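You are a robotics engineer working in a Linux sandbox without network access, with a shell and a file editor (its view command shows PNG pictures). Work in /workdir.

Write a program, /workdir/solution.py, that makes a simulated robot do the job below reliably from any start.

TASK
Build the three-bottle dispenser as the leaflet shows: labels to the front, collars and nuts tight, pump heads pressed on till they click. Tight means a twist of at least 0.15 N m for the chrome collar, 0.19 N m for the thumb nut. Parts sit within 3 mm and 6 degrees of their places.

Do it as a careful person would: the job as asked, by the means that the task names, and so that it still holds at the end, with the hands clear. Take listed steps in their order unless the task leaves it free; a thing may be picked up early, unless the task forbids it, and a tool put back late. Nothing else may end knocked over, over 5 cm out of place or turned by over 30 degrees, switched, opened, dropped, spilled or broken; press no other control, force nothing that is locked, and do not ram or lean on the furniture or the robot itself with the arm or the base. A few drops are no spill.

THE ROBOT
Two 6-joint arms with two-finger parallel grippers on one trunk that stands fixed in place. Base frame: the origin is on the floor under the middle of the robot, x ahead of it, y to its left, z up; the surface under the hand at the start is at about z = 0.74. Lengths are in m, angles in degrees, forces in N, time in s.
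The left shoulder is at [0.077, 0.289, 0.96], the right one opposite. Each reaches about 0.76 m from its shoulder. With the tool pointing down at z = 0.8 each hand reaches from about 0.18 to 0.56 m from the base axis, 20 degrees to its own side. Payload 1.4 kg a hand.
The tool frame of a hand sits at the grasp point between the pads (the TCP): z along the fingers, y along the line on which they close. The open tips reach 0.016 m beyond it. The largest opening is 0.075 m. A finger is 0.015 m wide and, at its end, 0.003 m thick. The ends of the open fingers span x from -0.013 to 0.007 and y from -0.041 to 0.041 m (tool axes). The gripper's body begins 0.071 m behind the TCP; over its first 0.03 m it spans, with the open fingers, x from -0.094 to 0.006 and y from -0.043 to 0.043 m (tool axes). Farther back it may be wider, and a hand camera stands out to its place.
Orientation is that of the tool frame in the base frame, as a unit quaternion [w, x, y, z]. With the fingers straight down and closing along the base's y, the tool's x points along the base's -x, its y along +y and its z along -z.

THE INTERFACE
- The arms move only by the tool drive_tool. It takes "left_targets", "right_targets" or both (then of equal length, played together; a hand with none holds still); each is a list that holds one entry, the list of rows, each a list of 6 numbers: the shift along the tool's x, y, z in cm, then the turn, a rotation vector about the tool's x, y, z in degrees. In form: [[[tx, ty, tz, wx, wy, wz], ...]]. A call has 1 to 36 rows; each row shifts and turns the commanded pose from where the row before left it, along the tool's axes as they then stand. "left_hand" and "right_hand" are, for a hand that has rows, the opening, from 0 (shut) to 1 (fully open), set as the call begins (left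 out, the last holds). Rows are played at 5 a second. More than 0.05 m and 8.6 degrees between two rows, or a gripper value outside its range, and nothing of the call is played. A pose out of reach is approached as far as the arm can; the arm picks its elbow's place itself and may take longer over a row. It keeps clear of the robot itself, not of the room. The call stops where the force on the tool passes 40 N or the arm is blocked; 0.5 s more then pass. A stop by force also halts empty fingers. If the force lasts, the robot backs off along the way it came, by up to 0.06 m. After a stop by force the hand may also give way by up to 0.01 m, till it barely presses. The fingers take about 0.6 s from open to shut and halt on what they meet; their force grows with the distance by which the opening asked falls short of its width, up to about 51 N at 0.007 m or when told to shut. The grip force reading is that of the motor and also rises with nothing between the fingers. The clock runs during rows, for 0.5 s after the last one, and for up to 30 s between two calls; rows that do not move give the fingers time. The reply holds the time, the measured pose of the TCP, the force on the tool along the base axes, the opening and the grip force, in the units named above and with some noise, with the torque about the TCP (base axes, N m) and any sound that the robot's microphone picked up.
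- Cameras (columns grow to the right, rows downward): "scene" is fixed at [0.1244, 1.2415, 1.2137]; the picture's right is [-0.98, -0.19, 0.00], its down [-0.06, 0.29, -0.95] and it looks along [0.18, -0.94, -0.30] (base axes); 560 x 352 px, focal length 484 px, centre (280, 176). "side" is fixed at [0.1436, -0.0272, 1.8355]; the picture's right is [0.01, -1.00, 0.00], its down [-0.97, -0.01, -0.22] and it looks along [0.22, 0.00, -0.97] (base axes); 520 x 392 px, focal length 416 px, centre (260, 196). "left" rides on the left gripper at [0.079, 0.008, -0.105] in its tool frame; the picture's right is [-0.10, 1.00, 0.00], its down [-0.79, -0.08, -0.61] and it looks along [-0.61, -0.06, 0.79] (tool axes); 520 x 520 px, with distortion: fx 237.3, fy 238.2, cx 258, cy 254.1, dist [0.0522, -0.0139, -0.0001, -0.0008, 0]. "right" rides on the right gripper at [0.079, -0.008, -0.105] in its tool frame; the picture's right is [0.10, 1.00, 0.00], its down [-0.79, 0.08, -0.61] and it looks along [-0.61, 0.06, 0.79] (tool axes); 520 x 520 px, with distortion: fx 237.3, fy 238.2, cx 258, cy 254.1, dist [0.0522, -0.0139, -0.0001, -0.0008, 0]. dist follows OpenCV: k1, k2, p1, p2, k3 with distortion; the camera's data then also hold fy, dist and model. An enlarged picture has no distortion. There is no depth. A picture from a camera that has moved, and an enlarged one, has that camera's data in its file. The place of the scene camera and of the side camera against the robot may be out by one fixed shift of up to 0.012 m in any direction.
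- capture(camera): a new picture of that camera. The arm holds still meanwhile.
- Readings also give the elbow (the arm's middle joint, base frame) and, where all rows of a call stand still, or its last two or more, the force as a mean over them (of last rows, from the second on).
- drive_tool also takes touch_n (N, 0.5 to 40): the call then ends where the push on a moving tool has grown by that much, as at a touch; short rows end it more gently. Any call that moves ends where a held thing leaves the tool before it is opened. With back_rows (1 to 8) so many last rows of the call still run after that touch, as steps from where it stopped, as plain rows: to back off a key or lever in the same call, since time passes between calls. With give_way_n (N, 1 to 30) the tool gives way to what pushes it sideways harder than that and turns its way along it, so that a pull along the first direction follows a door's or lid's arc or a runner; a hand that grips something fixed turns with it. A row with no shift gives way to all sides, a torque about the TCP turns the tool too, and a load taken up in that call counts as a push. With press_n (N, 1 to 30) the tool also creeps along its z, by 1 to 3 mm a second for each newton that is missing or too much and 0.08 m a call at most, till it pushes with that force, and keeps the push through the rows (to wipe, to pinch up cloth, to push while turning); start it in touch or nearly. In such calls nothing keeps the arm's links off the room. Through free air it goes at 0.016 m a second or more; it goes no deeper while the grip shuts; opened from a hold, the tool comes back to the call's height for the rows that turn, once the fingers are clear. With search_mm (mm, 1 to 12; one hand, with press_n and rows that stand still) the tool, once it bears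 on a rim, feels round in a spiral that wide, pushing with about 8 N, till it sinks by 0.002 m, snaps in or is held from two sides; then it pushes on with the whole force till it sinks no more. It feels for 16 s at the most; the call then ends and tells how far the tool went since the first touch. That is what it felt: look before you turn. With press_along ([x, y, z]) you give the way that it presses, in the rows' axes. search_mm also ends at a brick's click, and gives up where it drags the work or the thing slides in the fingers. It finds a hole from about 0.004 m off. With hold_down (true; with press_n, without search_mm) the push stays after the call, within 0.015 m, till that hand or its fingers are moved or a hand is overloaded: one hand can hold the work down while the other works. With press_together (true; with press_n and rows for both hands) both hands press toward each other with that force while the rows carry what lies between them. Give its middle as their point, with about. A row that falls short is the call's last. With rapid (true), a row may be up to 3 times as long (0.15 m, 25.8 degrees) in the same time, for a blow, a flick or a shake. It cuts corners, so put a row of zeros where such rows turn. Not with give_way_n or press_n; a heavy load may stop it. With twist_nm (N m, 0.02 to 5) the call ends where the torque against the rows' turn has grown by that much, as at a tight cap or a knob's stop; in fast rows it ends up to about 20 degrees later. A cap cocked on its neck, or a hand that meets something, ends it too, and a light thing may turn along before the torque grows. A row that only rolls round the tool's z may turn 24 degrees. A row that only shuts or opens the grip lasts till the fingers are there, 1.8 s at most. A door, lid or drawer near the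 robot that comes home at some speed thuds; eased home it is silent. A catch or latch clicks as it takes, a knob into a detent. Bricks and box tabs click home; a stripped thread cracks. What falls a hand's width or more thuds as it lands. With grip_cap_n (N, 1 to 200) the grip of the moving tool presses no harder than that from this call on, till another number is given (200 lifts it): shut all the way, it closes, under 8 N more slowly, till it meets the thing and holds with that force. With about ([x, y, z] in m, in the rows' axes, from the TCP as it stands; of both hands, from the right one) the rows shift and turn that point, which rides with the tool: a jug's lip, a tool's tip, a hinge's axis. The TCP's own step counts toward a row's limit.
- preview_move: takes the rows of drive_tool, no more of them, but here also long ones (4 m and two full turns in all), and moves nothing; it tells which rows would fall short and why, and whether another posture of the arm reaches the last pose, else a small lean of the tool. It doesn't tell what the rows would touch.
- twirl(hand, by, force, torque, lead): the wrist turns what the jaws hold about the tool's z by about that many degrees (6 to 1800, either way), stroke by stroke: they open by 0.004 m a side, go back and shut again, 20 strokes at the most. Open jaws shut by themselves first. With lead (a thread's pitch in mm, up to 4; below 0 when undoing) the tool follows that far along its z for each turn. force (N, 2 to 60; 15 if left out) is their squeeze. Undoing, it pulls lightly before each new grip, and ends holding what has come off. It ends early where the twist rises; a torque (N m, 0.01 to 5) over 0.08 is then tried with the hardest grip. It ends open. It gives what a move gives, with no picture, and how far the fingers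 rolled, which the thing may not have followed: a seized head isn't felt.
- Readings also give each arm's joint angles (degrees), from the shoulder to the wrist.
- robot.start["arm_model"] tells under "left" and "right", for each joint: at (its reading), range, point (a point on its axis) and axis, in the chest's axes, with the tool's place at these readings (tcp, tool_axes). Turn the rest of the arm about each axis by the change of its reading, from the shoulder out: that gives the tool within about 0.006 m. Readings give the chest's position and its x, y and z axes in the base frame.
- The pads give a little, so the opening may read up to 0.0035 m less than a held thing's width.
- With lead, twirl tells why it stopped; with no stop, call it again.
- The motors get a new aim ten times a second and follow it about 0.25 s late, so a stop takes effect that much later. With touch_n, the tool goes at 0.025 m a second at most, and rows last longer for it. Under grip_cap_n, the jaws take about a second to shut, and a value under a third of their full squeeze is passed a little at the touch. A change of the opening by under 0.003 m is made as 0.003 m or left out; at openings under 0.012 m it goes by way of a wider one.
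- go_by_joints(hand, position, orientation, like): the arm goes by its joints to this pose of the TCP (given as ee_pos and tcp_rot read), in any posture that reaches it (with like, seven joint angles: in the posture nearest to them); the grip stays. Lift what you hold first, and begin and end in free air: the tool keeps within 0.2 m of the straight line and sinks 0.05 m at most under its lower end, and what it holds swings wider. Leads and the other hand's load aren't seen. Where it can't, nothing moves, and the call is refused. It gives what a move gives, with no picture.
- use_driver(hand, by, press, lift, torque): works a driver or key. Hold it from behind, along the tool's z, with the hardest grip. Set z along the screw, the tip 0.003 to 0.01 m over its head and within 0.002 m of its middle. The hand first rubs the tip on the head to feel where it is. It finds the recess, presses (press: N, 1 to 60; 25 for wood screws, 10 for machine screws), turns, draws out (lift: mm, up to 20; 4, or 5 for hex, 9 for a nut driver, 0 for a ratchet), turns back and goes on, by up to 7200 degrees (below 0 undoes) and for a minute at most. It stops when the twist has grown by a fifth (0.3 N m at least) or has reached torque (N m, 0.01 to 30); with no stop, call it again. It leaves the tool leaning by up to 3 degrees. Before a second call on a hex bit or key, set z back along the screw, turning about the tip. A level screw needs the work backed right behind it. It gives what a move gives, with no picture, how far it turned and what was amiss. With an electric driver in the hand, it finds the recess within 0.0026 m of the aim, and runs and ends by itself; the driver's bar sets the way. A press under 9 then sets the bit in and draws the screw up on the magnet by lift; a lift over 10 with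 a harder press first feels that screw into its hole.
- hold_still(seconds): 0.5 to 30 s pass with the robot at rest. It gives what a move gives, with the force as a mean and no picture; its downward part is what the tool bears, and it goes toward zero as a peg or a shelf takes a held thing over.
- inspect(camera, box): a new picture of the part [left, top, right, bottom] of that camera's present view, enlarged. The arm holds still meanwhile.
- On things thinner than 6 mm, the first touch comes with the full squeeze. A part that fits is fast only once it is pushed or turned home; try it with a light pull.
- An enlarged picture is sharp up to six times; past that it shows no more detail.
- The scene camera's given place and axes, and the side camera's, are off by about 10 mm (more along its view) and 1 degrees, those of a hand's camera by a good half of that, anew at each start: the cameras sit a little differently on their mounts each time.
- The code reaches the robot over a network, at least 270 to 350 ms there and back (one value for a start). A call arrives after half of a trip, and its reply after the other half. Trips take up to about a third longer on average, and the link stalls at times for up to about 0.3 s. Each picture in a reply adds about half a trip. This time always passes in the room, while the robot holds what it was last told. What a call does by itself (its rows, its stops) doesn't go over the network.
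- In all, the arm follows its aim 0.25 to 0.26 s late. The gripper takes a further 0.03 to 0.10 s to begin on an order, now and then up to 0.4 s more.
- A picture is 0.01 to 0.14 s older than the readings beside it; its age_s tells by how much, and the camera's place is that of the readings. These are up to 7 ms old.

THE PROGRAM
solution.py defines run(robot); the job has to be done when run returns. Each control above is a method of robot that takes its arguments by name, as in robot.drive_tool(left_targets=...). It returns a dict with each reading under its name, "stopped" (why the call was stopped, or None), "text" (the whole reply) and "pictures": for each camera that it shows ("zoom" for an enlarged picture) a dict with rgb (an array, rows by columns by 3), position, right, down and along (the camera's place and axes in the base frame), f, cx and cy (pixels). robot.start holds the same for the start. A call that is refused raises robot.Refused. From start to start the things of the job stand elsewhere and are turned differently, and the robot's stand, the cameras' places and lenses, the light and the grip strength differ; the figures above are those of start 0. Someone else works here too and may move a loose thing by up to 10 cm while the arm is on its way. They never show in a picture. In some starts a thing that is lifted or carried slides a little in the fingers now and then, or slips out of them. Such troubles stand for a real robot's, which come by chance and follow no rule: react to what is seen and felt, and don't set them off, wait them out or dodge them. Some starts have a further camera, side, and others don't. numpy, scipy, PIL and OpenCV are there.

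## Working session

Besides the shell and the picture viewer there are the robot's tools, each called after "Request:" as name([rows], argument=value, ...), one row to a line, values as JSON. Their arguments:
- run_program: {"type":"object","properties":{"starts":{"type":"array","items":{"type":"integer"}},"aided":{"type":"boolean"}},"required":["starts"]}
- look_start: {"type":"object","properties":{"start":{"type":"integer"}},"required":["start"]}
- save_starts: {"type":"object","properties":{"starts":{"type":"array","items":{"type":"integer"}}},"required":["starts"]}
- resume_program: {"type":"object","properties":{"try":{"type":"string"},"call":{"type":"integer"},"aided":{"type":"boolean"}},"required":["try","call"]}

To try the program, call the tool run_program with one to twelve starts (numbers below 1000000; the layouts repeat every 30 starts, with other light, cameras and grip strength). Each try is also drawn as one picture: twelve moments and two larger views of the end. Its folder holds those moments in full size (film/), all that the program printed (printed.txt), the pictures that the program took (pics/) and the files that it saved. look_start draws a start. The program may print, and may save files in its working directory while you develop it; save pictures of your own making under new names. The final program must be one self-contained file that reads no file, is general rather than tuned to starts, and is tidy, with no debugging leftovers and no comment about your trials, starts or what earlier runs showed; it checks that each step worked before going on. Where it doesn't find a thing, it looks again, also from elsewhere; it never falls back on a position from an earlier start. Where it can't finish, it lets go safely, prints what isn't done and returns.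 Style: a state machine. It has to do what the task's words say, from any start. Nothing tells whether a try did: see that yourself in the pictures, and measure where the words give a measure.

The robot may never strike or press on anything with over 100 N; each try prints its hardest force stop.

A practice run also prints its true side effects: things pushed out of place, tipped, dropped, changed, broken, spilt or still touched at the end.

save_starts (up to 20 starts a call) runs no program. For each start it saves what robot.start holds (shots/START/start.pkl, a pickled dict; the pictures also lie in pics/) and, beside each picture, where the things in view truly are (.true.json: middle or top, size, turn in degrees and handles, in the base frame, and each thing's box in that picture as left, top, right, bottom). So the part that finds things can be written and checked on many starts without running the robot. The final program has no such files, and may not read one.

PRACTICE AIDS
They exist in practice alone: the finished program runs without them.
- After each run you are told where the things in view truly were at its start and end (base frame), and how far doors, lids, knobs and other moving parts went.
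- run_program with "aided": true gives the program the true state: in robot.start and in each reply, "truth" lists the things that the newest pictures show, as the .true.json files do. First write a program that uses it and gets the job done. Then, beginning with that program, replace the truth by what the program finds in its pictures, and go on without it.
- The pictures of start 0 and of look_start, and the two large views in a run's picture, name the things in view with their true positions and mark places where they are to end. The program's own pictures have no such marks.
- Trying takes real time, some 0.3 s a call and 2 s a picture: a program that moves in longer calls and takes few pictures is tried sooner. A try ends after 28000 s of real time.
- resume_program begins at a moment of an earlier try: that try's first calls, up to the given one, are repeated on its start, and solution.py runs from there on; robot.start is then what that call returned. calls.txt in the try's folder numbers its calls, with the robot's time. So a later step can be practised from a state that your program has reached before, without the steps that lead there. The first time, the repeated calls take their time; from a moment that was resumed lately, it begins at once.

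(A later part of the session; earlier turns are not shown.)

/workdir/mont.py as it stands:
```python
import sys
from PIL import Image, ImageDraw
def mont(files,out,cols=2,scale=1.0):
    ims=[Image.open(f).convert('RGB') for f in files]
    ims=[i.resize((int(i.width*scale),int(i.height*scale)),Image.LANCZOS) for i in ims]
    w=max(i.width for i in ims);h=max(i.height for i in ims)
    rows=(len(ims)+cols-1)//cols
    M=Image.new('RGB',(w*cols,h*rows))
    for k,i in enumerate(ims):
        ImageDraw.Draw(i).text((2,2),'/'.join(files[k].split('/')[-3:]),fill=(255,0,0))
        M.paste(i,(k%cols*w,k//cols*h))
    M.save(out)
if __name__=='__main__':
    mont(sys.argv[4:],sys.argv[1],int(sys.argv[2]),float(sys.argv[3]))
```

```bash
cd /workdir && cat src/10_geometry.py src/20_shapes.py
```

```text
"""Assembles the three-bottle soap dispenser in the leaflet's order.

Each arm first calibrates itself against the dispenser stand with its hand camera. Then a
state machine fetches the parts one by one: bottles, pumps, collars, plate, nuts, heads.
Parts are measured by fitting their outlines to the pictures, before they are gripped,
in the fingers, and again once they are in place.

Lengths are in metres. A pose is a 4 x 4 matrix. A part's frame has its origin in the
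middle of its underside, z up, and its label or spout toward -x.
"""
import cv2
import numpy as np
from scipy.spatial import ConvexHull
from scipy.spatial.transform import Rotation

MM = 0.001
DEG = np.pi / 180
TABLE = 0.74
UP = np.array([0.0, 0.0, 1.0])


# ------------------------------------------------------------------------------ geometry

def rotation(vector):
    return cv2.Rodrigues(np.array(vector, float))[0]


def rotation_vector(matrix):
    return Rotation.from_matrix(matrix[:3, :3]).as_rotvec()


def pose(position=(0, 0, 0), matrix=np.eye(3)):
    result = np.eye(4)
    result[:3, :3], result[:3, 3] = matrix, position
    return result


def inverse(frame):
    return pose(-frame[:3, :3].T @ frame[:3, 3], frame[:3, :3].T)


def carry(frame, points):
    return np.asarray(points) @ frame[:3, :3].T + frame[:3, 3]


def step(twist):
    """The pose made of a shift and a rotation vector."""
    return pose(twist[:3], rotation(twist[3:]))


def twist_of(frame):
    return np.r_[frame[:3, 3], rotation_vector(frame)]


def about(point, vector):
    """The turn by a rotation vector about a point."""
    matrix = rotation(vector)
    return pose(point - matrix @ point, matrix)


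def upright(position, yaw=0.0):
    return pose(position, rotation(UP * yaw))


def lifted(frame, height):
    return pose(UP * height) @ frame


def yaw_of(frame):
    return np.arctan2(frame[1, 0] - frame[0, 1], frame[0, 0] + frame[1, 1])


def tilt_of(frame):
    return np.arccos(np.clip(frame[2, 2], -1, 1))


def wrap(angle):
    return (angle + np.pi) % (2 * np.pi) - np.pi


def distance(a, b):
    """Distance between two poses, seen from above."""
    return np.hypot(*(a[:2, 3] - b[:2, 3]))


def hand_axes(azimuth, pitch, roll=0.0):
    """Tool axes: fingers down, leaning forward by pitch and sideways by roll."""
    down = np.diag([-1.0, 1.0, -1.0])
    return rotation(UP * azimuth) @ rotation([0, -pitch, 0]) @ rotation([roll, 0, 0]) @ down


def line_between(start, end, shift, turn):
    """Poses from start (left out) to end, at most shift and turn apart."""
    vector = rotation_vector(inverse(start) @ end)
    way = end[:3, 3] - start[:3, 3]
    count = int(max(np.linalg.norm(way) / shift, np.linalg.norm(vector) / turn)) + 1
    return [pose(start[:3, 3] + way * share, start[:3, :3] @ rotation(vector * share))
            for share in np.arange(1, count + 1) / count]


class Solid:
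    """A convex body, for lines of sight and for clearances."""

    def __init__(self, corners):
        self.corners = np.array(corners, float)
        faces = ConvexHull(self.corners).equations
        self.faces = faces[np.unique(faces.round(5) + 0.0, axis=0, return_index=True)[1]]

    def gap(self, points):
        return (points @ self.faces[:, :3].T + self.faces[:, 3]).max(-1)

    def hides(self, eye, points, margin):
        slope = (points - eye) @ self.faces[:, :3].T
        slope[np.abs(slope) < 1e-9] = 1e-9
        cut = (margin - self.faces[:, :3] @ eye - self.faces[:, 3]) / slope
        enter = np.where(slope < 0, cut, 0).max(1)
        leave = np.where(slope > 0, cut, 1).min(1)
        return enter < np.minimum(leave, 1)


def box_corners(xs, ys, zs):
    return [(x, y, z) for x in xs for y in ys for z in zs]


def box(xs, ys, zs):
    return Solid(box_corners(xs, ys, zs))


def circle_points(radius, z, centre=(0, 0), count=16):
    angle = (np.arange(count) + 0.5) * 2 * np.pi / count
    return np.c_[centre[0] + radius * np.cos(angle), centre[1] + radius * np.sin(angle),
                 np.full(count, z)]


# -------------------------------------------------------------------------------- shapes

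class Shape:
    """The edges and solids of a thing. Its sizes are given in millimetres."""

    def __init__(self, spacing):
        self.spacing = spacing * MM
        self.edges = np.zeros((0, 6))       # points, each with the edge's direction
        self.tubes = []                     # round walls: their outline depends on the eye
        self.solids = []

    def samples(self, start, end):
        length = np.linalg.norm(end - start)
        count = max(2, round(length / self.spacing))
        share = (np.arange(count)[:, None] + 0.5) / count
        return np.c_[start + share * (end - start), np.tile((end - start) / length, (count, 1))]

    def path(self, *corners):
        corners = np.array(corners) * MM
        self.edges = np.vstack([self.edges] + list(map(self.samples, corners, corners[1:])))
        return self

    def rectangle(self, xs, ys, zs):
        a, b, d, c = box_corners(xs, ys, zs)
        return self.path(a, b, c, d, a)

    def ring(self, radius, z, centre=(0, 0)):
        count = max(12, round(2 * np.pi * radius * MM / self.spacing))
        self.edges = np.vstack([self.edges, np.c_[
            circle_points(radius, z, centre, count) * MM,
            circle_points(1, 0, count=count)[:, [1, 0, 2]] * [-1, 1, 0]]])
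        return self

    def block(self, xs, ys, zs):
        self.solids.append(Solid(np.array(box_corners(xs, ys, zs)) * MM))
        return self

    def rounded_block(self, xs, ys, zs, radius):
        inner = np.array(box_corners(*[(a + radius, b - radius) for a, b in (xs, ys, zs)])) * MM
        self.tubes += [(inner[i], inner[i + bit], radius * MM)
                       for i in range(8) for bit in (1, 2, 4) if not i & bit]
        around = np.array([p for p in box_corners(*[(-1, 0, 1)] * 3) if any(p)])
        around = around / np.linalg.norm(around, axis=1, keepdims=True) * radius * MM
        self.solids.append(Solid((inner[:, None] + around).reshape(-1, 3)))
        return self

    def cylinder(self, radius, low, high, centre=(0, 0)):
        self.solids.append(Solid(np.vstack([circle_points(radius, z, centre)
                                            for z in (low, high)]) * MM))
        self.tubes.append((np.r_[centre, low] * MM, np.r_[centre, high] * MM, radius * MM))
        return self

    def outline(self, eye):
        """The edge points that the shape itself does not hide from the eye."""
        found = [self.edges]
        for start, end, radius in self.tubes:
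            axis = (end - start) / np.linalg.norm(end - start)
            toward = eye - start - axis * ((eye - start) @ axis)
            ratio = radius / max(np.linalg.norm(toward), radius)
            for turn in (-1, 1):
                side = ratio * rotation(axis * turn * np.arccos(ratio)) @ toward
                found.append(self.samples(start + side, end + side))
        found = np.vstack(found)
        for solid in self.solids:
            found = found[~solid.hides(eye, found[:, :3], -0.1 * MM)]
        return found


POCKETS = (62, 0, -62)
POSTS = (116, -116)


def stand_shape(h=24,t0=-35,t1=-27.5,tw=23,fw=26,f0=5,f1=18,py=116,pr=7,ph=92,sr=4,st=109,p=62):
    shape = Shape(5).block((-38, 38), (-132, 132), (0, h))
    for z in (0, h):
        shape.rectangle((-38, 38), (-132, 132), (z,))
    for x, y, _ in box_corners((-38, 38), (-132, 132), (0,)):
        shape.path((x, y, 0), (x, y, h))
    for y in (p,0,-p):
        shape.rectangle((t0, t1), (y - tw, y + tw), (h,))
        shape.rectangle((-38,), (y - fw, y + fw), (f0, f1))
    for y in (py,-py):
        shape.cylinder(pr, h, ph, (0, y)).cylinder(sr, ph, st, (0, y)).ring(pr, ph, (0, y)).ring(sr, st, (0, y))
    return shape


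def bottle_shape(w=22, f=3, h=80, lw=18.3, l0=20, l1=67, nr=11.8, n0=86, n1=96, br=7.3, top=98):
    shape = Shape(2.5).rounded_block((-w, w), (-w, w), (0, h), f)
    shape.rectangle((-w,), (-lw, lw), (l0, l1))
    return shape.cylinder(nr, n0, n1).ring(nr, n1).ring(br, top)


def pump_shape():
    shape = Shape(1.5).cylinder(11, 68, 69.5).ring(11, 69.5).cylinder(7, 69.5, 82).ring(7, 82)
    return shape.cylinder(4, 83, 97).ring(4, 97)


def collar_shape():
    return Shape(2).cylinder(15.8, 0, 13.5).ring(15.8, 0).ring(14.9, 15).ring(7.6, 15)


def nut_shape(r=12.6, z0=4, h=13, tr=12.2, hr=4.4, lr=9):
    return Shape(2).cylinder(lr,0,z0).ring(lr,0).cylinder(r, z0, h).ring(r, z0).ring(tr, 14).ring(hr, 14)


def head_shape(lr=10.8, m=11, r=13, t=19.5, sw=3.8, s0=13, s1=19.5, sl=32, f=1.5):
    shape = Shape(1.5).cylinder(lr, 0, m).ring(lr, 0).cylinder(r, m, t).ring(r, m).ring(r, t)
    return shape.rounded_block((-sl, -10), (-sw, sw), (s0, s1), f)


def plate_shape(hr=19.2, sr=5.3, w=25, l=132, t=4, p=62, q=116):
    shape = Shape(4).block((-w, w), (-l, l), (0, t))
    for z in (0, t):
        shape.rectangle((-w, w), (-l, l), (z,))
    for y in (p,0,-p):
        shape.ring(hr, t, (0, y))
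    for y in (q,-q):
        shape.ring(sr, t, (0, y))
    return shape


def finger_solids(side):
    """One finger in the tool's frame, with its pad at y = 0."""
    levels = [(16, -5.5, 2.2), (-4, -26, 7), (-40, -66, 22), (-52, -100, 27), (-68, -100, 27)]
    slices = [box_corners((back, 6), (0, side * thick), (z,)) for z, back, thick in levels]
    return [Solid(np.array(a + b) * MM) for a, b in zip(slices, slices[1:])]


FINGERS = {side: finger_solids(side) for side in (-1, 1)}
PALM = box((-0.100, 0.010), (-0.048, 0.048), (-0.092, -0.058))
FINGERTIP = np.array([5.5, 1.1, 16]) * MM       # the corner that the hand's camera sees as the tip
FULL_OPENING = 0.075


def hand_solids(tool, opening):
    """The fingers and the palm, as a list of (pose, solids)."""
    return [(tool, [PALM])] + [(tool @ pose((0, side * opening / 2, 0)), FINGERS[side])
                               for side in (-1, 1)]
```

```bash
cd /workdir && cat src/30_vision.py src/40_arm.py
```

```text
# -------------------------------------------------------------------------------- vision

def sample(image, pixels):
    """The image's values at these pixels (an array of any shape, by 2); zero outside of it."""
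    flat = pixels.reshape(-1, 2).astype(np.float32)
    padded = np.resize(flat, (len(flat) // 512 + 1, 512, 2))
    values = cv2.remap(image, padded, None, cv2.INTER_LINEAR).reshape(-1, *image.shape[2:])
    return values[:len(flat)].reshape(pixels.shape[:-1] + image.shape[2:])


class View:
    """A picture with its lens. Its pose is the camera's as read, until the arm corrects it."""

    def __init__(self, picture):
        axes = np.array([picture['right'], picture['down'], picture['along']]).T
        self.pose = pose(picture['position'], Rotation.from_matrix(axes).as_matrix())
        self.focal = np.array([picture['f'], picture.get('fy', picture['f'])])
        self.centre = np.array([picture['cx'], picture['cy']]) - 0.5
        self.dist = np.array(picture.get('dist', np.zeros(5)), float)
        self.rgb = np.ascontiguousarray(picture['rgb'])
        self.size = np.array(self.rgb.shape[1::-1])
        self.light = cv2.GaussianBlur((self.rgb.astype(np.float32) / 255) ** 2, (0, 0), 0.7)
        self.hand = []

    def project(self, points):
        local = carry(inverse(self.pose), points)
        depth = np.maximum(local[..., 2], 1e-3)
        x, y = local[..., 0] / depth, local[..., 1] / depth
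        square = np.minimum(x * x + y * y, 3)
        k1, k2, p1, p2 = self.dist[:4]
        gain = 1 + k1 * square + k2 * square ** 2
        return np.stack([x * gain + 2 * p1 * x * y + p2 * (square + 2 * x * x),
                         y * gain + 2 * p2 * x * y + p1 * (square + 2 * y * y)],
                        -1) * self.focal + self.centre

    def rays(self, pixels):
        """Directions through these pixels, in the camera's own axes."""
        flat = ((np.array(pixels, float) - self.centre) / self.focal).reshape(-1, 1, 2)
        flat = cv2.undistortPoints(flat, np.eye(3), self.dist).reshape(-1, 2)
        return np.c_[flat, np.ones(len(flat))]

    def sees(self, points, others=(), margin=0.7 * MM):
        """Which points lie in the picture, clear of the hand and of the other things."""
        pixels = self.project(points)
        clear = ((pixels > 4) & (pixels < self.size - 5)).all(1)
        for frame, solids in [*self.hand, *others]:
            back = inverse(frame)
            eye, local = carry(back, self.pose[:3, 3]), carry(back, points)
            for solid in solids:
                clear &= ~solid.hides(eye, local, margin)
        return clear

    def scale(self, point):
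        """Pixels to the metre at that point."""
        return self.focal[0] / max(carry(inverse(self.pose), point)[2], 0.02)


class Edges:
    """What a picture shows across the outline of a shape at a given pose."""

    def __init__(self, view, shape, frame, pivot, others, reach):
        local = shape.outline(carry(inverse(frame), view.pose[:3, 3]))
        points, along = carry(frame, local[:, :3]), local[:, 3:] @ frame[:3, :3].T
        seen = view.sees(points, others)
        self.share = seen.mean()
        self.local, points, along = local[seen, :3], points[seen], along[seen]
        self.pixels = view.project(points)
        slopes = np.stack([view.project(points + axis * 1e-5) - self.pixels
                           for axis in np.eye(3)], -1) / 1e-5
        tangent = np.einsum('nij,nj->ni', slopes, along)
        tangent /= np.linalg.norm(tangent, axis=1, keepdims=True) + 1e-9
        normal = tangent[:, ::-1] * [1, -1]
        push = np.einsum('ni,nij->nj', normal, slopes)
        self.jacobian = np.c_[push, np.cross(points - pivot, push)]
        self.noise = np.hypot(0.35, 0.12 * MM * np.linalg.norm(push, axis=1))
        self.offsets = np.arange(-int(reach) - 2, int(reach) + 2.1, 0.5)
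        across = self.pixels[:, None] + self.offsets[:, None] * normal[:, None]
        profile = sum(sample(view.light, across + side * tangent[:, None])
                      for side in (-1.5, 0, 1.5)) / 3
        self.offsets = self.offsets[2:-2]
        change = profile[:, 4:] - profile[:, :-4]
        self.slope = np.linalg.norm(change, axis=2)
        self.contrast = np.linalg.norm(change / (profile[:, 4:] + profile[:, :-4] + 0.03), axis=2)

    def scores(self, twists, slack):
        """How well the outline would lie on edges after each of these small moves."""
        strength = (self.contrast / (self.contrast + 0.15)).astype(np.float32)
        strength = cv2.dilate(strength, np.ones((1, 2 * int(slack) + 1)))
        strength = cv2.GaussianBlur(strength, (4 * int(slack) + 3, 1), 0)
        index = np.round((twists @ self.jacobian.T - self.offsets[0]) * 2).astype(int)
        index = np.clip(index, 0, len(self.offsets) - 1)
        return strength[np.arange(len(strength)), index].sum(1)

    def nearest(self, reach):
        """For each point, the offset of the edge beside it and whether it is distinct."""
        slope = self.slope
        peak = (slope[:, 1:-1] >= slope[:, :-2]) & (slope[:, 1:-1] > slope[:, 2:])
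        merit = peak * np.sqrt(self.contrast[:, 1:-1]) * np.exp(
            -0.5 * (self.offsets[1:-1] / reach) ** 2)
        rows, best = np.arange(len(slope)), merit.argmax(1) + 1
        before, top, after = (slope[rows, best + shift] for shift in (-1, 0, 1))
        offset = self.offsets[best] + 0.25 * (before - after) / np.minimum(
            before - 2 * top + after, -1e-9)
        return offset, (merit.max(1) > 0) & (self.contrast[rows, best] > 0.045)


class Fit:
    """The pose of a shape that puts its outline on the edges in a picture.

    spread holds, as columns, the moves (shift and turn about the pivot) by which the guess may
    be off, each one standard deviation long. quality is the share of the visible outline that
    found its edge.
    """

    def __init__(self, view, shape, guess, spread, others=(), pivot=None):
        self.view, self.shape, self.guess, self.others = view, shape, guess, others
        self.spread = np.diag(spread) if np.ndim(spread) == 1 else spread
        self.spread = self.spread[:, self.spread.any(0)]
        self.pivot = guess[:3, 3] if pivot is None else pivot
        self.pose, self.quality, self.share, self.count = guess, 0.0, 0.0, 0
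        self.amounts = np.zeros(self.spread.shape[1])
        if self.search():
            self.refine()

    def edges(self, reach):
        twist = self.spread @ self.amounts
        self.pose = pose(twist[:3]) @ about(self.pivot, twist[3:]) @ self.guess
        return Edges(self.view, self.shape, self.pose, self.pivot + twist[:3], self.others, reach)

    def search(self):
        """Tries many moves within the spread, and narrows down on the best."""
        edges = self.edges(2)
        if len(edges.local) < 12:
            return False
        width = np.percentile(np.linalg.norm(edges.jacobian @ self.spread, axis=1), 85)
        edges = self.edges(min(3.5 * width + 3, 110))
        random = np.random.default_rng(0)
        pool = random.normal(size=(1500, len(self.amounts))) * 1.3
        for narrow in (0.4, 0.25, 0.15, 0.08):
            score = edges.scores(pool @ self.spread.T, 0.6 * narrow * width) / len(edges.local)
            best = pool[np.argsort(score - 0.004 * (pool ** 2).sum(1))[::-1][:25]]
            pool = np.repeat(best, 30, 0)
            pool += random.normal(size=pool.shape) * narrow * random.random((len(pool), 1))
        self.amounts = best[0]
        return True

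    def refine(self):
        for loose in (6, 4, 3, 2, 1.5, 1.5):
            edges = self.edges(12)
            if len(edges.local) < 12:
                self.quality = 0.0
                return
            offset, distinct = edges.nearest(1 + loose * np.median(edges.noise))
            slope = edges.jacobian @ self.spread
            change = np.zeros(len(self.amounts))
            for _ in range(4):
                miss = (offset - slope @ change) / edges.noise
                weight = distinct / edges.noise ** 2 / (1 + (miss / loose) ** 2) ** 2 / 4
                normal = slope.T @ (weight[:, None] * slope) + np.eye(len(change))
                change = np.linalg.solve(normal, slope.T @ (weight * offset) - self.amounts)
            self.amounts = self.amounts + change
        self.information = edges.jacobian.T @ (weight[:, None] * edges.jacobian)
        self.matched = distinct & (np.abs(miss) < 2.5)
        self.local, self.share = edges.local, edges.share
        self.quality, self.count = self.matched.mean(), self.matched.sum()
        self.twist = self.spread @ self.amounts
        self.edges(2)


def fingertips(view, expected):
    """The pixels of the two fingertips, or None if their background is too dark."""
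    grey = cv2.GaussianBlur(view.rgb.astype(np.float32).mean(2), (0, 0), 0.8) ** 2
    found = []
    for column, row in expected.round().astype(int):
        size = int(view.focal[0] * 0.11)
        left, top = max(column - size, 0), max(row - size, 0)
        patch = grey[top:row + size, left:column + size]
        level = (np.percentile(patch, 3) + np.median(patch)) / 2
        fine = cv2.resize(patch, None, fx=4, fy=4, interpolation=cv2.INTER_CUBIC) < level
        count, labels, stats, _ = cv2.connectedComponentsWithStats(fine.astype(np.uint8))
        if count != 2 or np.percentile(patch, 3) > 0.3 * np.median(patch):
            return None
        rows, columns = np.nonzero(labels)
        end = rows < rows.min() + view.focal[0] * 0.014
        if rows.min() < 8 or np.ptp(columns[end]) > view.focal[0] * 0.12:
            return None
        found.append([left + (columns[end].mean() - 1.5) / 4, top + (rows.min() - 2) / 4])
    return np.array(found)


# ---------------------------------------------------------------------------- kinematics

SHOULDERS = {'left': np.array([0.06, 0.3, 0.96]), 'right': np.array([0.06, -0.3, 0.96])}
JOINT_AXES = np.array([[0, 0, 1], [0, 1, 0], [0, 1, 0], [0, 1, 0], [-1, 0, 0], [0, 0, -1]], float)
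JOINT_POINTS = np.array([[0, 0, 0], [0.02, 0, 0], [0.02, 0, 0.264], [0.265, 0, 0.324],
                         [0.265, 0, 0.25], [0.265, 0, 0.25]])
JOINT_ZERO = np.array([0, 0, 90, 90, 0, 0]) * DEG
TOOL_AT_ZERO = pose((0.221, 0, 0.0837), hand_axes(0, 0))
JOINT_LOW = np.array([-120, -60, 27, -80, -75, -114]) * DEG
JOINT_HIGH = np.array([120, 114, 168, 86, 75, 114]) * DEG
UPPER_ARM, FOREARM, FOREARM_BEND = 0.264, np.hypot(0.245, 0.06), np.arctan2(0.06, 0.245)


def forward(side, joints):
    frame = pose(SHOULDERS[side])
    for axis, point, angle in zip(JOINT_AXES, JOINT_POINTS, joints - JOINT_ZERO):
        frame = frame @ about(point, axis * angle)
    return frame @ TOOL_AT_ZERO


def joints_for(side, tool):
    """The joint angles for a tool pose; out of reach, the elbow comes out straight."""
    wrist = carry(tool, (-0.044, 0, -0.1663)) - SHOULDERS[side]
    base = np.arctan2(wrist[1], wrist[0])
    axes = rotation(-UP * base) @ tool[:3, :3]
    swing, pitch = np.arcsin(np.clip(-axes[1, 2], -1, 1)), np.arctan2(axes[0, 2], -axes[2, 2])
    out = np.hypot(*wrist[:2]) - 0.02 - 0.074 * np.sin(pitch)
    high = wrist[2] + 0.074 * np.cos(pitch)
    bend = np.arccos(np.clip((out ** 2 + high ** 2 - UPPER_ARM ** 2 - FOREARM ** 2)
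                             / (2 * UPPER_ARM * FOREARM), -1, 1))
    shoulder = np.arctan2(out, high) - np.arctan2(FOREARM * np.sin(bend),
                                                  UPPER_ARM + FOREARM * np.cos(bend))
    elbow = bend + FOREARM_BEND
    roll = np.arctan2(*(hand_axes(0, pitch, -swing).T @ axes)[1::-1, 0])
    return np.array([base, shoulder, elbow, np.pi - pitch - shoulder - elbow, swing, roll])


def bending(joints):
    """Rough moments of the arm's weight about its joints, in N m."""
    upper = np.sin(joints[1])
    fore = np.sin(joints[1] + joints[2] - FOREARM_BEND)
    hand = np.sin(joints[1:4].sum())
    wrist = 1.6 * hand * np.cos(joints[4]) - 0.25 * np.cos(joints[1:4].sum()) * np.cos(joints[5])
    elbow = wrist + 5 * fore
    return np.array([0, elbow + 8.5 * upper, elbow, wrist,
                     -0.4 * np.sin(joints[4]) + 0.25 * np.sin(joints[5]), 0])


class Calibration:
    """Where a hand's camera truly is, given what the motors read. A Kalman filter learns the
    joints' offsets and sag, the seat of the arm and of the camera, and a rest that only holds
    near the last posture."""

    OFFSET, SAG, BASE, MOUNT, REST = (slice(6 * i, 6 * i + 6) for i in range(5))
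    DOUBT = np.r_[np.array([1, 1, 1, 2.5, 2, 2]) * DEG,
                  np.array([0, 0.08, 0.1, 0.6, 0.6, 0]) * DEG,
                  0.015, 0.015, 0.008, 0.6 * DEG, 0.8 * DEG, 2.5 * DEG,
                  [5 * MM] * 3, [1.2 * DEG] * 3,
                  [0.6 * MM] * 3, [0.15 * DEG] * 3]

    def __init__(self, side, mount):
        self.side, self.mount = side, mount
        self.values = np.zeros(30)
        self.covariance = np.diag(self.DOUBT ** 2)
        self.posture = np.zeros(6)

    def nearness(self, joints):
        return np.exp(-(np.linalg.norm(joints - self.posture) / (45 * DEG)) ** 2)

    def camera(self, joints, values=None):
        if values is None:
            values = self.values.copy()
            values[self.REST] *= self.nearness(joints)
        shoulder = pose(SHOULDERS[self.side])
        bent = joints + values[self.OFFSET] + values[self.SAG] * bending(joints)
        return (shoulder @ step(values[self.BASE]) @ inverse(shoulder) @ forward(self.side, bent)
                @ step(values[self.REST]) @ self.mount @ step(values[self.MOUNT]))

    def predict(self, joints, pivot):
        """Moves the filter to this posture. Returns how the world, seen from the camera, seems
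        to shift and turn about the pivot with each value."""
        keep = np.ones(30)
        keep[self.REST] = self.nearness(joints)
        self.values *= keep
        self.covariance = (self.covariance * np.outer(keep, keep)
                           + np.diag((1 - keep ** 2) * self.DOUBT ** 2))
        self.posture = joints
        camera, centre = self.camera(joints), pose(pivot)
        return np.array([twist_of(inverse(centre) @ camera @ inverse(
            self.camera(joints, self.values + unit * 1e-5)) @ centre) / 1e-5
            for unit in np.eye(30)]).T

    def learn(self, slopes, fit):
        expected = slopes @ self.covariance @ slopes.T
        gain = self.covariance @ slopes.T @ np.linalg.inv(expected)
        self.values += gain @ fit.twist
        left = np.linalg.inv(np.linalg.inv(expected) + fit.information)
        self.covariance -= gain @ (expected - left) @ gain.T
```

```bash
cd /workdir && cat dev/lib.py dev/t3.py dev/dims.py; cat solution.py
```

```text
import glob,pickle,sys,json
for _f in sorted(glob.glob('/workdir/src/*.py')): exec(compile(open(_f).read(),_f,'exec'))
np.set_printoptions(precision=2,suppress=True,linewidth=170)
def overlay(v,fits=(),sc=1,pts=None):
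    im=cv2.resize(v.rgb,None,fx=sc,fy=sc,interpolation=cv2.INTER_CUBIC)
    def dot(u,c):
        if abs(u).max()<5000: cv2.circle(im,tuple(np.round(((u+.5)*sc-.5)*16).astype(int)),16,c,-1,cv2.LINE_AA,4)
    for f in fits:
        if f.quality>0:
            for u,m in zip(v.project(carry(f.pose,f.local)),f.matched): dot(u,(0,255,255) if m else (255,0,0))
    if pts is not None:
        for u in v.project(pts): dot(u,(255,0,255))
    return im
def save(f,ims,cols):
    h=max(i.shape[0] for i in ims);w=max(i.shape[1] for i in ims);M=np.zeros((h*((len(ims)+cols-1)//cols),w*cols,3),np.uint8)
    for k,i in enumerate(ims): M[k//cols*h:k//cols*h+i.shape[0],k%cols*w:k%cols*w+i.shape[1]]=i
    cv2.imwrite(f,M[...,::-1])
from lib import *
import time
q=np.radians([20,30,70,50,15,-40]);print(np.degrees(joints_for('left',forward('left',q))))
def rd(r,h):
    q=r[h+'_tcp_rot'];return pose(r[h+'_ee_pos'],Rotation.from_quat(q[1:]+q[:1]).as_matrix())
st=pickle.load(open('../shots/0/start.pkl','rb'))
L=pickle.load(open('../runs/004_start0/log.pkl','rb'));S=stand_shape();W=pose((.37,.05,.74));ims=[];cal={}
for h in SHOULDERS:
    M=inverse(rd(st,h))@View(st['pictures'][h]).pose;c=cal[h]=Calibration(h,M)
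    for l in L:
        if l['cam']!=h or l['tag']!='stand':continue
        t=time.time();v=View(l['pic']);q=joints_for(h,v.pose@inverse(M));J=c.predict(q,W[:3,3]);v.pose=c.camera(q);v.hand=hand_solids(v.pose@inverse(M),.075)
        f=Fit(v,S,W,np.linalg.cholesky(J@c.covariance@J.T))
        print(h,'q%.2f'%f.quality,f.count,f.twist[:3]*1e3,f.twist[3:]/DEG,'%.1f'%np.linalg.norm(f.amounts),'%.2fs'%(time.time()-t))
        if f.quality>.55:c.learn(J,f)
        ims.append(overlay(v,[f],2,np.vstack([carry(T,s.corners) for T,ss in v.hand for s in ss])))
    print((c.values.reshape(5,6)/np.array([[DEG]*6]*2+[[MM]*3+[DEG]*3]*3)))
pickle.dump({h:(c.mount,c.values) for h,c in cal.items()},open('cal1.pkl','wb'))
save('/tmp/a.png',[ims[i][:800] for i in(0,3,17,20)],2)
from lib import *
import inspect
def fitdims(fn,obs,fixed=(),iters=8,g0=None,base={}):
    g={k:float(p.default) for k,p in inspect.signature(fn).parameters.items()}
    g.update(g0 or {});K=[k for k in g if k not in fixed];start=dict(g)
    for it in range(iters):
        S=fn(**g);H=np.eye(len(K))/1.5**2;b=np.array([start[k]-g[k] for k in K])/1.5**2;fits=[]
        Sd=[fn(**{**g,k:g[k]+1e-3}) for k in K]
        for v,T,sp in obs:
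            f=Fit(v,S,T,sp);fits.append(f)
            if f.quality<.2:continue
            e=f.edges(14);loose=6 if it<iters/2 else 2.5;off,ok=e.nearest(1+loose*np.median(e.noise))
            eye=carry(inverse(f.pose),v.pose[:3,3]);B=[]
            for s in Sd:
                o=s.outline(eye)[:,:3];i=np.linalg.norm(e.local[:,None]-o[None],axis=2).argmin(1);d=o[i]-e.local;d[np.linalg.norm(d,axis=1)>1e-5]=0
                B.append(((d@f.pose[:3,:3].T)*e.jacobian[:,:3]).sum(1)/1e-3)
            B=np.array(B).T;A=e.jacobian@f.spread;w=ok/e.noise**2/(1+(off/e.noise/loose)**2)**2/4
            Ai=np.linalg.inv(A.T@(w[:,None]*A)+np.eye(A.shape[1]));AB=A.T@(w[:,None]*B)
            H+=B.T@(w[:,None]*B)-AB.T@Ai@AB;b+=B.T@(w*off)-AB.T@Ai@(A.T@(w*off)-f.amounts)
        for k,d in zip(K,np.linalg.solve(H,b)):g[k]+=d
    print(fn.__name__,{k:round(float(x),2) for k,x in g.items()},'sd',np.sqrt(np.diag(np.linalg.inv(H))))
    for f in fits[:7]: print('   q%.2f'%f.quality,getattr(f,'twist',np.zeros(6))/np.r_[[MM]*3,[DEG]*3])
    return fits
if __name__=='__main__':
    cal={}
    for h,(M,x) in pickle.load(open('cal1.pkl','rb')).items(): c=cal[h]=Calibration(h,M);c.values=x
    def mk(l):
        v=View(l['pic']);c=cal[l['cam']];q=joints_for(l['cam'],v.pose@inverse(c.mount));v.pose=c.camera(q);v.hand=hand_solids(v.pose@inverse(c.mount),.075);return v
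    L=pickle.load(open('../runs/004_start0/log.pkl','rb'));L5=pickle.load(open('../runs/005_start0/log.pkl','rb'))
    TH=json.load(open('../shots/0/pics/000_side.true.json'))['things'];ims=[]
    def tp(t):return upright((*t['centre'][:2],t['foot_top_z'][0]),(t['yaw']+90)*DEG)@pose((.0095*('head' in t['name']),0,0))
    for name,fn,extra,yaw in (('bottle',bottle_shape,[],1),('nut',nut_shape,['headz','collar','head'],0),('head',head_shape,['headz'],1),('plate',plate_shape,[],.5)):
        obs=[]
        for l in [l for l in L if l['tag'].endswith(name+'z')]+[l for l in L5 if l['tag'] in extra]+([L[i] for i in(0,1,17,18,20,22,24,26,29)] if name in('bottle','plate') else []):
            v=mk(l)
            for t in TH:
                u=v.project(np.array(t['centre'])+[0,0,.03*(name=='pump')])
                if t['name'].endswith(name) and (abs(u-260)<225).all() and v.sees(np.array([t['centre']]))[0]: obs.append((v,tp(t),np.r_[2.5*MM,2.5*MM,1*MM,.3*DEG,.3*DEG,yaw*DEG]))
        fits=fitdims(fn,obs,fixed=('w','n0','top','l'))
        for v in (obs[0][0],obs[2][0] if name=='bottle' else [o for o in obs if o[0].focal[0]>300][-1][0]): ims.append(overlay(v,[f for f in fits if f.view is v]))
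    fits=fitdims(stand_shape,[(mk(l),pose((.37,.05,.74)),np.r_[[1.5*MM]*3,[.3*DEG]*3]) for l in L if l['tag'] in('stand','standz')][::2])
    save('/tmp/a.png',ims[:8],4)
import numpy as np, pickle, time
from scipy.spatial.transform import Rotation as Rot
DOWN=np.diag([-1.,1,-1])
def rot(v): return Rot.from_rotvec(v).as_matrix()
def rvec(R): return Rot.from_matrix(R).as_rotvec()
def rz(d): return rot([0,0,np.radians(d)])
def ry(d): return rot([0,np.radians(d),0])
def hand_rot(az,pitch): return rz(az)@ry(-pitch)@DOWN
SH={'left':np.array([.06,.3,.96]),'right':np.array([.06,-.3,.96])}
L1=.264; L2=np.hypot(.245,.06); EO=np.arctan2(.06,.245)
def ik(h,p,R):
    w=p-.044*R[:,0]-.1663*R[:,2]-SH[h]
    q1=np.arctan2(w[1],w[0]); Rl=rot([0,0,-q1])@R; z=Rl[:,2]
    q5=np.arcsin(-z[1]); th=np.arctan2(z[0],-z[2])
    a=np.hypot(w[0],w[1])-.02-.074*np.sin(th); b=w[2]+.074*np.cos(th)
    c=(a*a+b*b-L1*L1-L2*L2)/(2*L1*L2)
    if abs(c)>1: return None
    e=np.arccos(c); q2=np.arctan2(a,b)-np.arctan2(L2*np.sin(e),L1+L2*np.cos(e)); q3=e+EO
    q4=np.pi-th-q2-q3
    M=(rot([0,-th,0])@rot([-q5,0,0])).T@Rl@DOWN
    q6=-np.arctan2(M[1,0],M[0,0])
    return np.degrees([q1,q2,q3,q4,q5,q6])
def canon(h,j):
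    s=-1 if h=='left' else 1
    return np.array([s*j[0],j[1],j[3],j[4],s*(j[5]-90),s*j[6]])
def pose(r,h):
    q=r[h+'_tcp_rot']; return np.array(r[h+'_ee_pos']),Rot.from_quat([q[1],q[2],q[3],q[0]]).as_matrix()
class Bot:
    def __init__(s,robot):
        s.robot=robot; s.r=robot.start; s.cmd={h:pose(s.r,h) for h in SH}; s.log=[]
    def move(s,h,p,R,grip=None,still=2,step=.025,astep=6,**kw):
        p0,R0=s.cmd[h]; p=np.array(p,float); v=rvec(R0.T@R)
        n=max(1,int(np.ceil(max(np.linalg.norm(p-p0)/step,np.degrees(np.linalg.norm(v))/astep))))
        rows=[];Rc=R0
        for i in range(n):
            rows.append([*(Rc.T@(p-p0)/n*100),*np.degrees(v/n)]); Rc=Rc@rot(v/n)
        rows+=[[0]*6]*still
        rows=[[float(x) for x in r] for r in rows]
        if grip is not None: kw[h+'_hand']=grip
        for i in range(0,len(rows),36):
            s.r=s.robot.drive_tool(**{h+'_targets':[rows[i:i+36]]},**kw)
            if s.r['stopped']: print('stopped',s.r['stopped']); break
        s.cmd[h]=(p,R); return s.r
    def shot(s,cam,box=None,tag=''):
        r=s.robot.capture(camera=cam) if box is None else s.robot.inspect(camera=cam,box=[int(b) for b in box])
        pic=list(r['pictures'].values())[0]
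        s.log.append(dict(tag=tag,cam=cam,box=box,pic=pic,r={k:v for k,v in s.r.items() if k not in('pictures','text')},cmd=dict(s.cmd)))
        return pic
    def save(s): pickle.dump(s.log,open('log.pkl','wb'))
def proj(pic,X):
    d=np.array(X)-pic['position']; z=d@pic['along']
    return np.array([pic['cx']+pic['f']*(d@pic['right'])/z,pic['cy']+pic['f']*(d@pic['down'])/z])
AX=np.array([[0,0,1.],[0,1,0],[0,1,0],[0,1,0],[-1,0,0],[0,0,-1]])
PT=np.array([[0,0,0.],[.02,0,0],[.02,0,.264],[.265,0,.324],[.265,0,.25],[.265,0,.25]])
Q0=np.radians([0,0,90,90,0,0])
def chain(h,q):
    T=np.eye(4);T[:3,3]=SH[h];out=[]
    for a,p,d in zip(AX,PT,q-Q0):
        out.append((T[:3,:3]@p+T[:3,3],T[:3,:3]@a))
        R=rot(a*d);S=np.eye(4);S[:3,:3]=R;S[:3,3]=p-R@p;T=T@S
    E=np.eye(4);E[:3,:3]=DOWN;E[:3,3]=[.221,0,.0837]
    return T@E,out
def gravity(h,q):
    T,o=chain(h,q)
    M=[(1.5,(o[1][0]+o[2][0])/2,2),(1.0,(o[2][0]+o[3][0])/2,3),(.45,(o[3][0]+o[4][0])/2,4),(.4,o[4][0],5),(.7,T[:3,3]+T[:3,:3]@[-.035,0,-.11],6)]
    return np.array([sum(np.cross(c-p,[0,0,-9.81*m])@a for m,c,k in M if k>j) for j,(p,a) in enumerate(o)])
def run(robot):
    b=Bot(robot); T=robot.start['truth']
    def view(h,X,az,pit,dist,up,tag,zoom=None):
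        R=hand_rot(az,pit); a=np.radians(37.6+pit-up)
        c=np.array(X)-dist*(rz(az)@[np.sin(a),0,-np.cos(a)])
        p=c-R@[.079,0,-.105]
        q=ik(h,p,R)
        if q is None: print('no',tag); return False
        b.move(h,p,R,still=4)
        pic=b.shot(h,tag=tag)
        if zoom:
            u=proj(pic,X); u=np.clip(u,zoom,520-zoom)
            b.shot(h,[u[0]-zoom,u[1]-zoom,u[0]+zoom,u[1]+zoom],tag=tag+'z')
        return True
    # friction
    rng=np.random.default_rng(1); F=[]
    for h,c in (('left',[.42,.12,.92]),('right',[.45,-.2,.92])):
        b.move(h,c,hand_rot(0,20),still=4)
        for i in range(14):
            p=np.array(c)+rng.uniform(-.02,.02,3); R=hand_rot(rng.uniform(-8,8),20+rng.uniform(-4,4))
            r=b.move(h,p,R,still=4); F.append((h,ik(h,p,R),canon(h,r[h+'_joint angles']),p,r[h+'_ee_pos'],r[h+'_force'],r[h+'_wrist_torque']))
    pickle.dump(F,open('fric.pkl','wb'))
    b.move('left',[.3,.4,.95],hand_rot(0,0))
    # fingers in own camera
    for h,c in (('left',[.3,.55,.86]),('right',[.36,-.5,.80])):
        b.move(h,c,hand_rot(0,0),still=4)
        for g in (1,.6,.3,0):
            r=b.move(h,c,hand_rot(0,0),grip=g,still=6); print(h,g,r[h+'_gripper_width'],r[h+'_finger_force'])
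            b.shot(h,tag='fing'); b.shot(h,[150,180,370,400],tag='fingz')
        b.move(h,np.array(c)*[1,1,0]+[0,0,.96],hand_rot(0,0),grip=1)
    # left gripper seen by right camera
    b.move('left',[.40,.05,.92],hand_rot(0,0),grip=.5)
    view('right',[.40,.05,.98],80,50,.36,5,'grip',110)
    b.move('left',[.40,.05,.92],hand_rot(-100,0),still=4)
    b.shot('right',tag='grip2'); b.shot('right',[150,130,370,350],tag='grip2z')
    b.move('left',[.40,.05,.92],hand_rot(-10,0)); b.move('left',[.3,.45,.97],hand_rot(0,0))
    view('right',[.5,-.25,.82],0,45,.24,10,'pumps',60)
    view('right',[.36,-.182,.75],20,35,.3,12,'collar',45)
    view('right',[.286,-.233,.75],80,35,.3,12,'head',45)
    b.save()
```

```bash
cd /workdir && python3 mont.py /tmp/m.png 2 1.5 start0/pics/000_scene.png start0/pics/000_side.png start0/pics/000_left.png start0/pics/000_right.png && python3 -c "
import json
for t in json.load(open('shots/0/pics/000_side.true.json'))['things']: print(t)
"; ls runs/004_start0/pics | head -80
```

```text
{'name': 'square shampoo bottle', 'centre': [0.364, 0.335, 0.789], 'size': [0.044, 0.044, 0.098], 'yaw': -71.0, 'tilt': 0, 'foot_top_z': [0.74, 0.838], 'box': [111, 194, 124, 206]}
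{'name': 'white pump', 'centre': [0.5, -0.202, 0.795], 'size': [0.022, 0.022, 0.098], 'yaw': -90.0, 'tilt': 0, 'foot_top_z': [0.746, 0.844], 'box': [326, 148, 334, 157]}
{'name': 'square body wash bottle', 'centre': [0.382, 0.474, 0.789], 'size': [0.044, 0.044, 0.098], 'yaw': 12.0, 'tilt': 0, 'foot_top_z': [0.74, 0.838], 'box': [58, 186, 89, 211]}
{'name': 'white pump', 'centre': [0.5, -0.25, 0.795], 'size': [0.022, 0.022, 0.098], 'yaw': -90.0, 'tilt': 0, 'foot_top_z': [0.746, 0.844], 'box': [344, 148, 353, 157]}
{'name': 'square hand soap bottle', 'centre': [0.227, 0.171, 0.789], 'size': [0.044, 0.044, 0.098], 'yaw': -53.0, 'tilt': 0, 'foot_top_z': [0.74, 0.838], 'box': [171, 247, 199, 271]}
{'name': 'white pump', 'centre': [0.5, -0.298, 0.795], 'size': [0.022, 0.022, 0.098], 'yaw': -90.0, 'tilt': 0, 'foot_top_z': [0.746, 0.844], 'box': [363, 148, 371, 157]}
{'name': 'locking plate', 'centre': [0.48, 0.35, 0.754], 'size': [0.264, 0.05, 0.004], 'yaw': -90.0, 'tilt': 0, 'foot_top_z': [0.752, 0.756], 'box': [78, 158, 150, 176]}
{'name': 'chrome collar', 'centre': [0.453, -0.095, 0.747], 'size': [0.032, 0.032, 0.015], 'yaw': 56.0, 'tilt': 0, 'foot_top_z': [0.74, 0.755], 'box': [282, 172, 294, 184]}
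{'name': 'pump head', 'centre': [0.246, -0.066, 0.75], 'size': [0.026, 0.045, 0.021], 'yaw': -116.0, 'tilt': 0, 'foot_top_z': [0.74, 0.761], 'box': [273, 244, 284, 261]}
{'name': 'chrome collar', 'centre': [0.36, -0.182, 0.747], 'size': [0.032, 0.032, 0.015], 'yaw': -69.0, 'tilt': 0, 'foot_top_z': [0.74, 0.755], 'box': [314, 205, 327, 217]}
{'name': 'pump head', 'centre': [0.286, -0.233, 0.75], 'size': [0.026, 0.045, 0.021], 'yaw': -78.0, 'tilt': 0, 'foot_top_z': [0.74, 0.761], 'box': [335, 229, 346, 246]}
{'name': 'chrome collar', 'centre': [0.398, -0.338, 0.747], 'size': [0.032, 0.032, 0.015], 'yaw': -56.0, 'tilt': 0, 'foot_top_z': [0.74, 0.755], 'box': [371, 191, 384, 204]}
{'name': 'pump head', 'centre': [0.299, -0.34, 0.75], 'size': [0.026, 0.045, 0.021], 'yaw': -63.0, 'tilt': 0, 'foot_top_z': [0.74, 0.761], 'box': [374, 225, 387, 241]}
{'name': 'thumb nut', 'centre': [0.268, -0.144, 0.747], 'size': [0.026, 0.026, 0.014], 'yaw': -102.0, 'tilt': 0, 'foot_top_z': [0.74, 0.754], 'box': [302, 240, 312, 250]}
{'name': 'thumb nut', 'centre': [0.223, -0.327, 0.747], 'size': [0.026, 0.026, 0.014], 'yaw': -134.0, 'tilt': 0, 'foot_top_z': [0.74, 0.754], 'box': [372, 257, 383, 267]}
{'name': 'dispenser stand', 'centre': [0.37, 0.05, 0.795], 'size': [0.264, 0.076, 0.11], 'yaw': -90.0, 'tilt': 0, 'foot_top_z': [0.74, 0.85], 'box': [184, 192, 284, 221]}
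000_left.json
000_left.png
000_right.json
000_right.png
000_scene.json
000_scene.png
000_side.json
000_side.png
003_left.json
003_left.png
004_zoom.json
004_zoom.png
007_left.json
007_left.png
009_left.json
009_left.png
012_left.json
012_left.png
014_left.json
014_left.png
017_left.json
017_left.png
020_left.json
020_left.png
022_left.json
022_left.png
025_left.json
025_left.png
027_left.json
027_left.png
030_left.json
030_left.png
032_left.json
032_left.png
035_left.json
035_left.png
037_left.json
037_left.png
040_left.json
040_left.png
042_left.json
042_left.png
045_left.json
045_left.png
047_left.json
047_left.png
048_zoom.json
048_zoom.png
051_left.json
051_left.png
052_zoom.json
052_zoom.png
055_left.json
055_left.png
056_zoom.json
056_zoom.png
059_left.json
059_left.png
060_zoom.json
060_zoom.png
066_right.json
066_right.png
068_right.json
068_right.png
071_right.json
071_right.png
073_right.json
073_right.png
076_right.json
076_right.png
078_right.json
078_right.png
081_right.json
081_right.png
083_right.json
083_right.png
086_right.json
086_right.png
088_right.json
088_right.png
```

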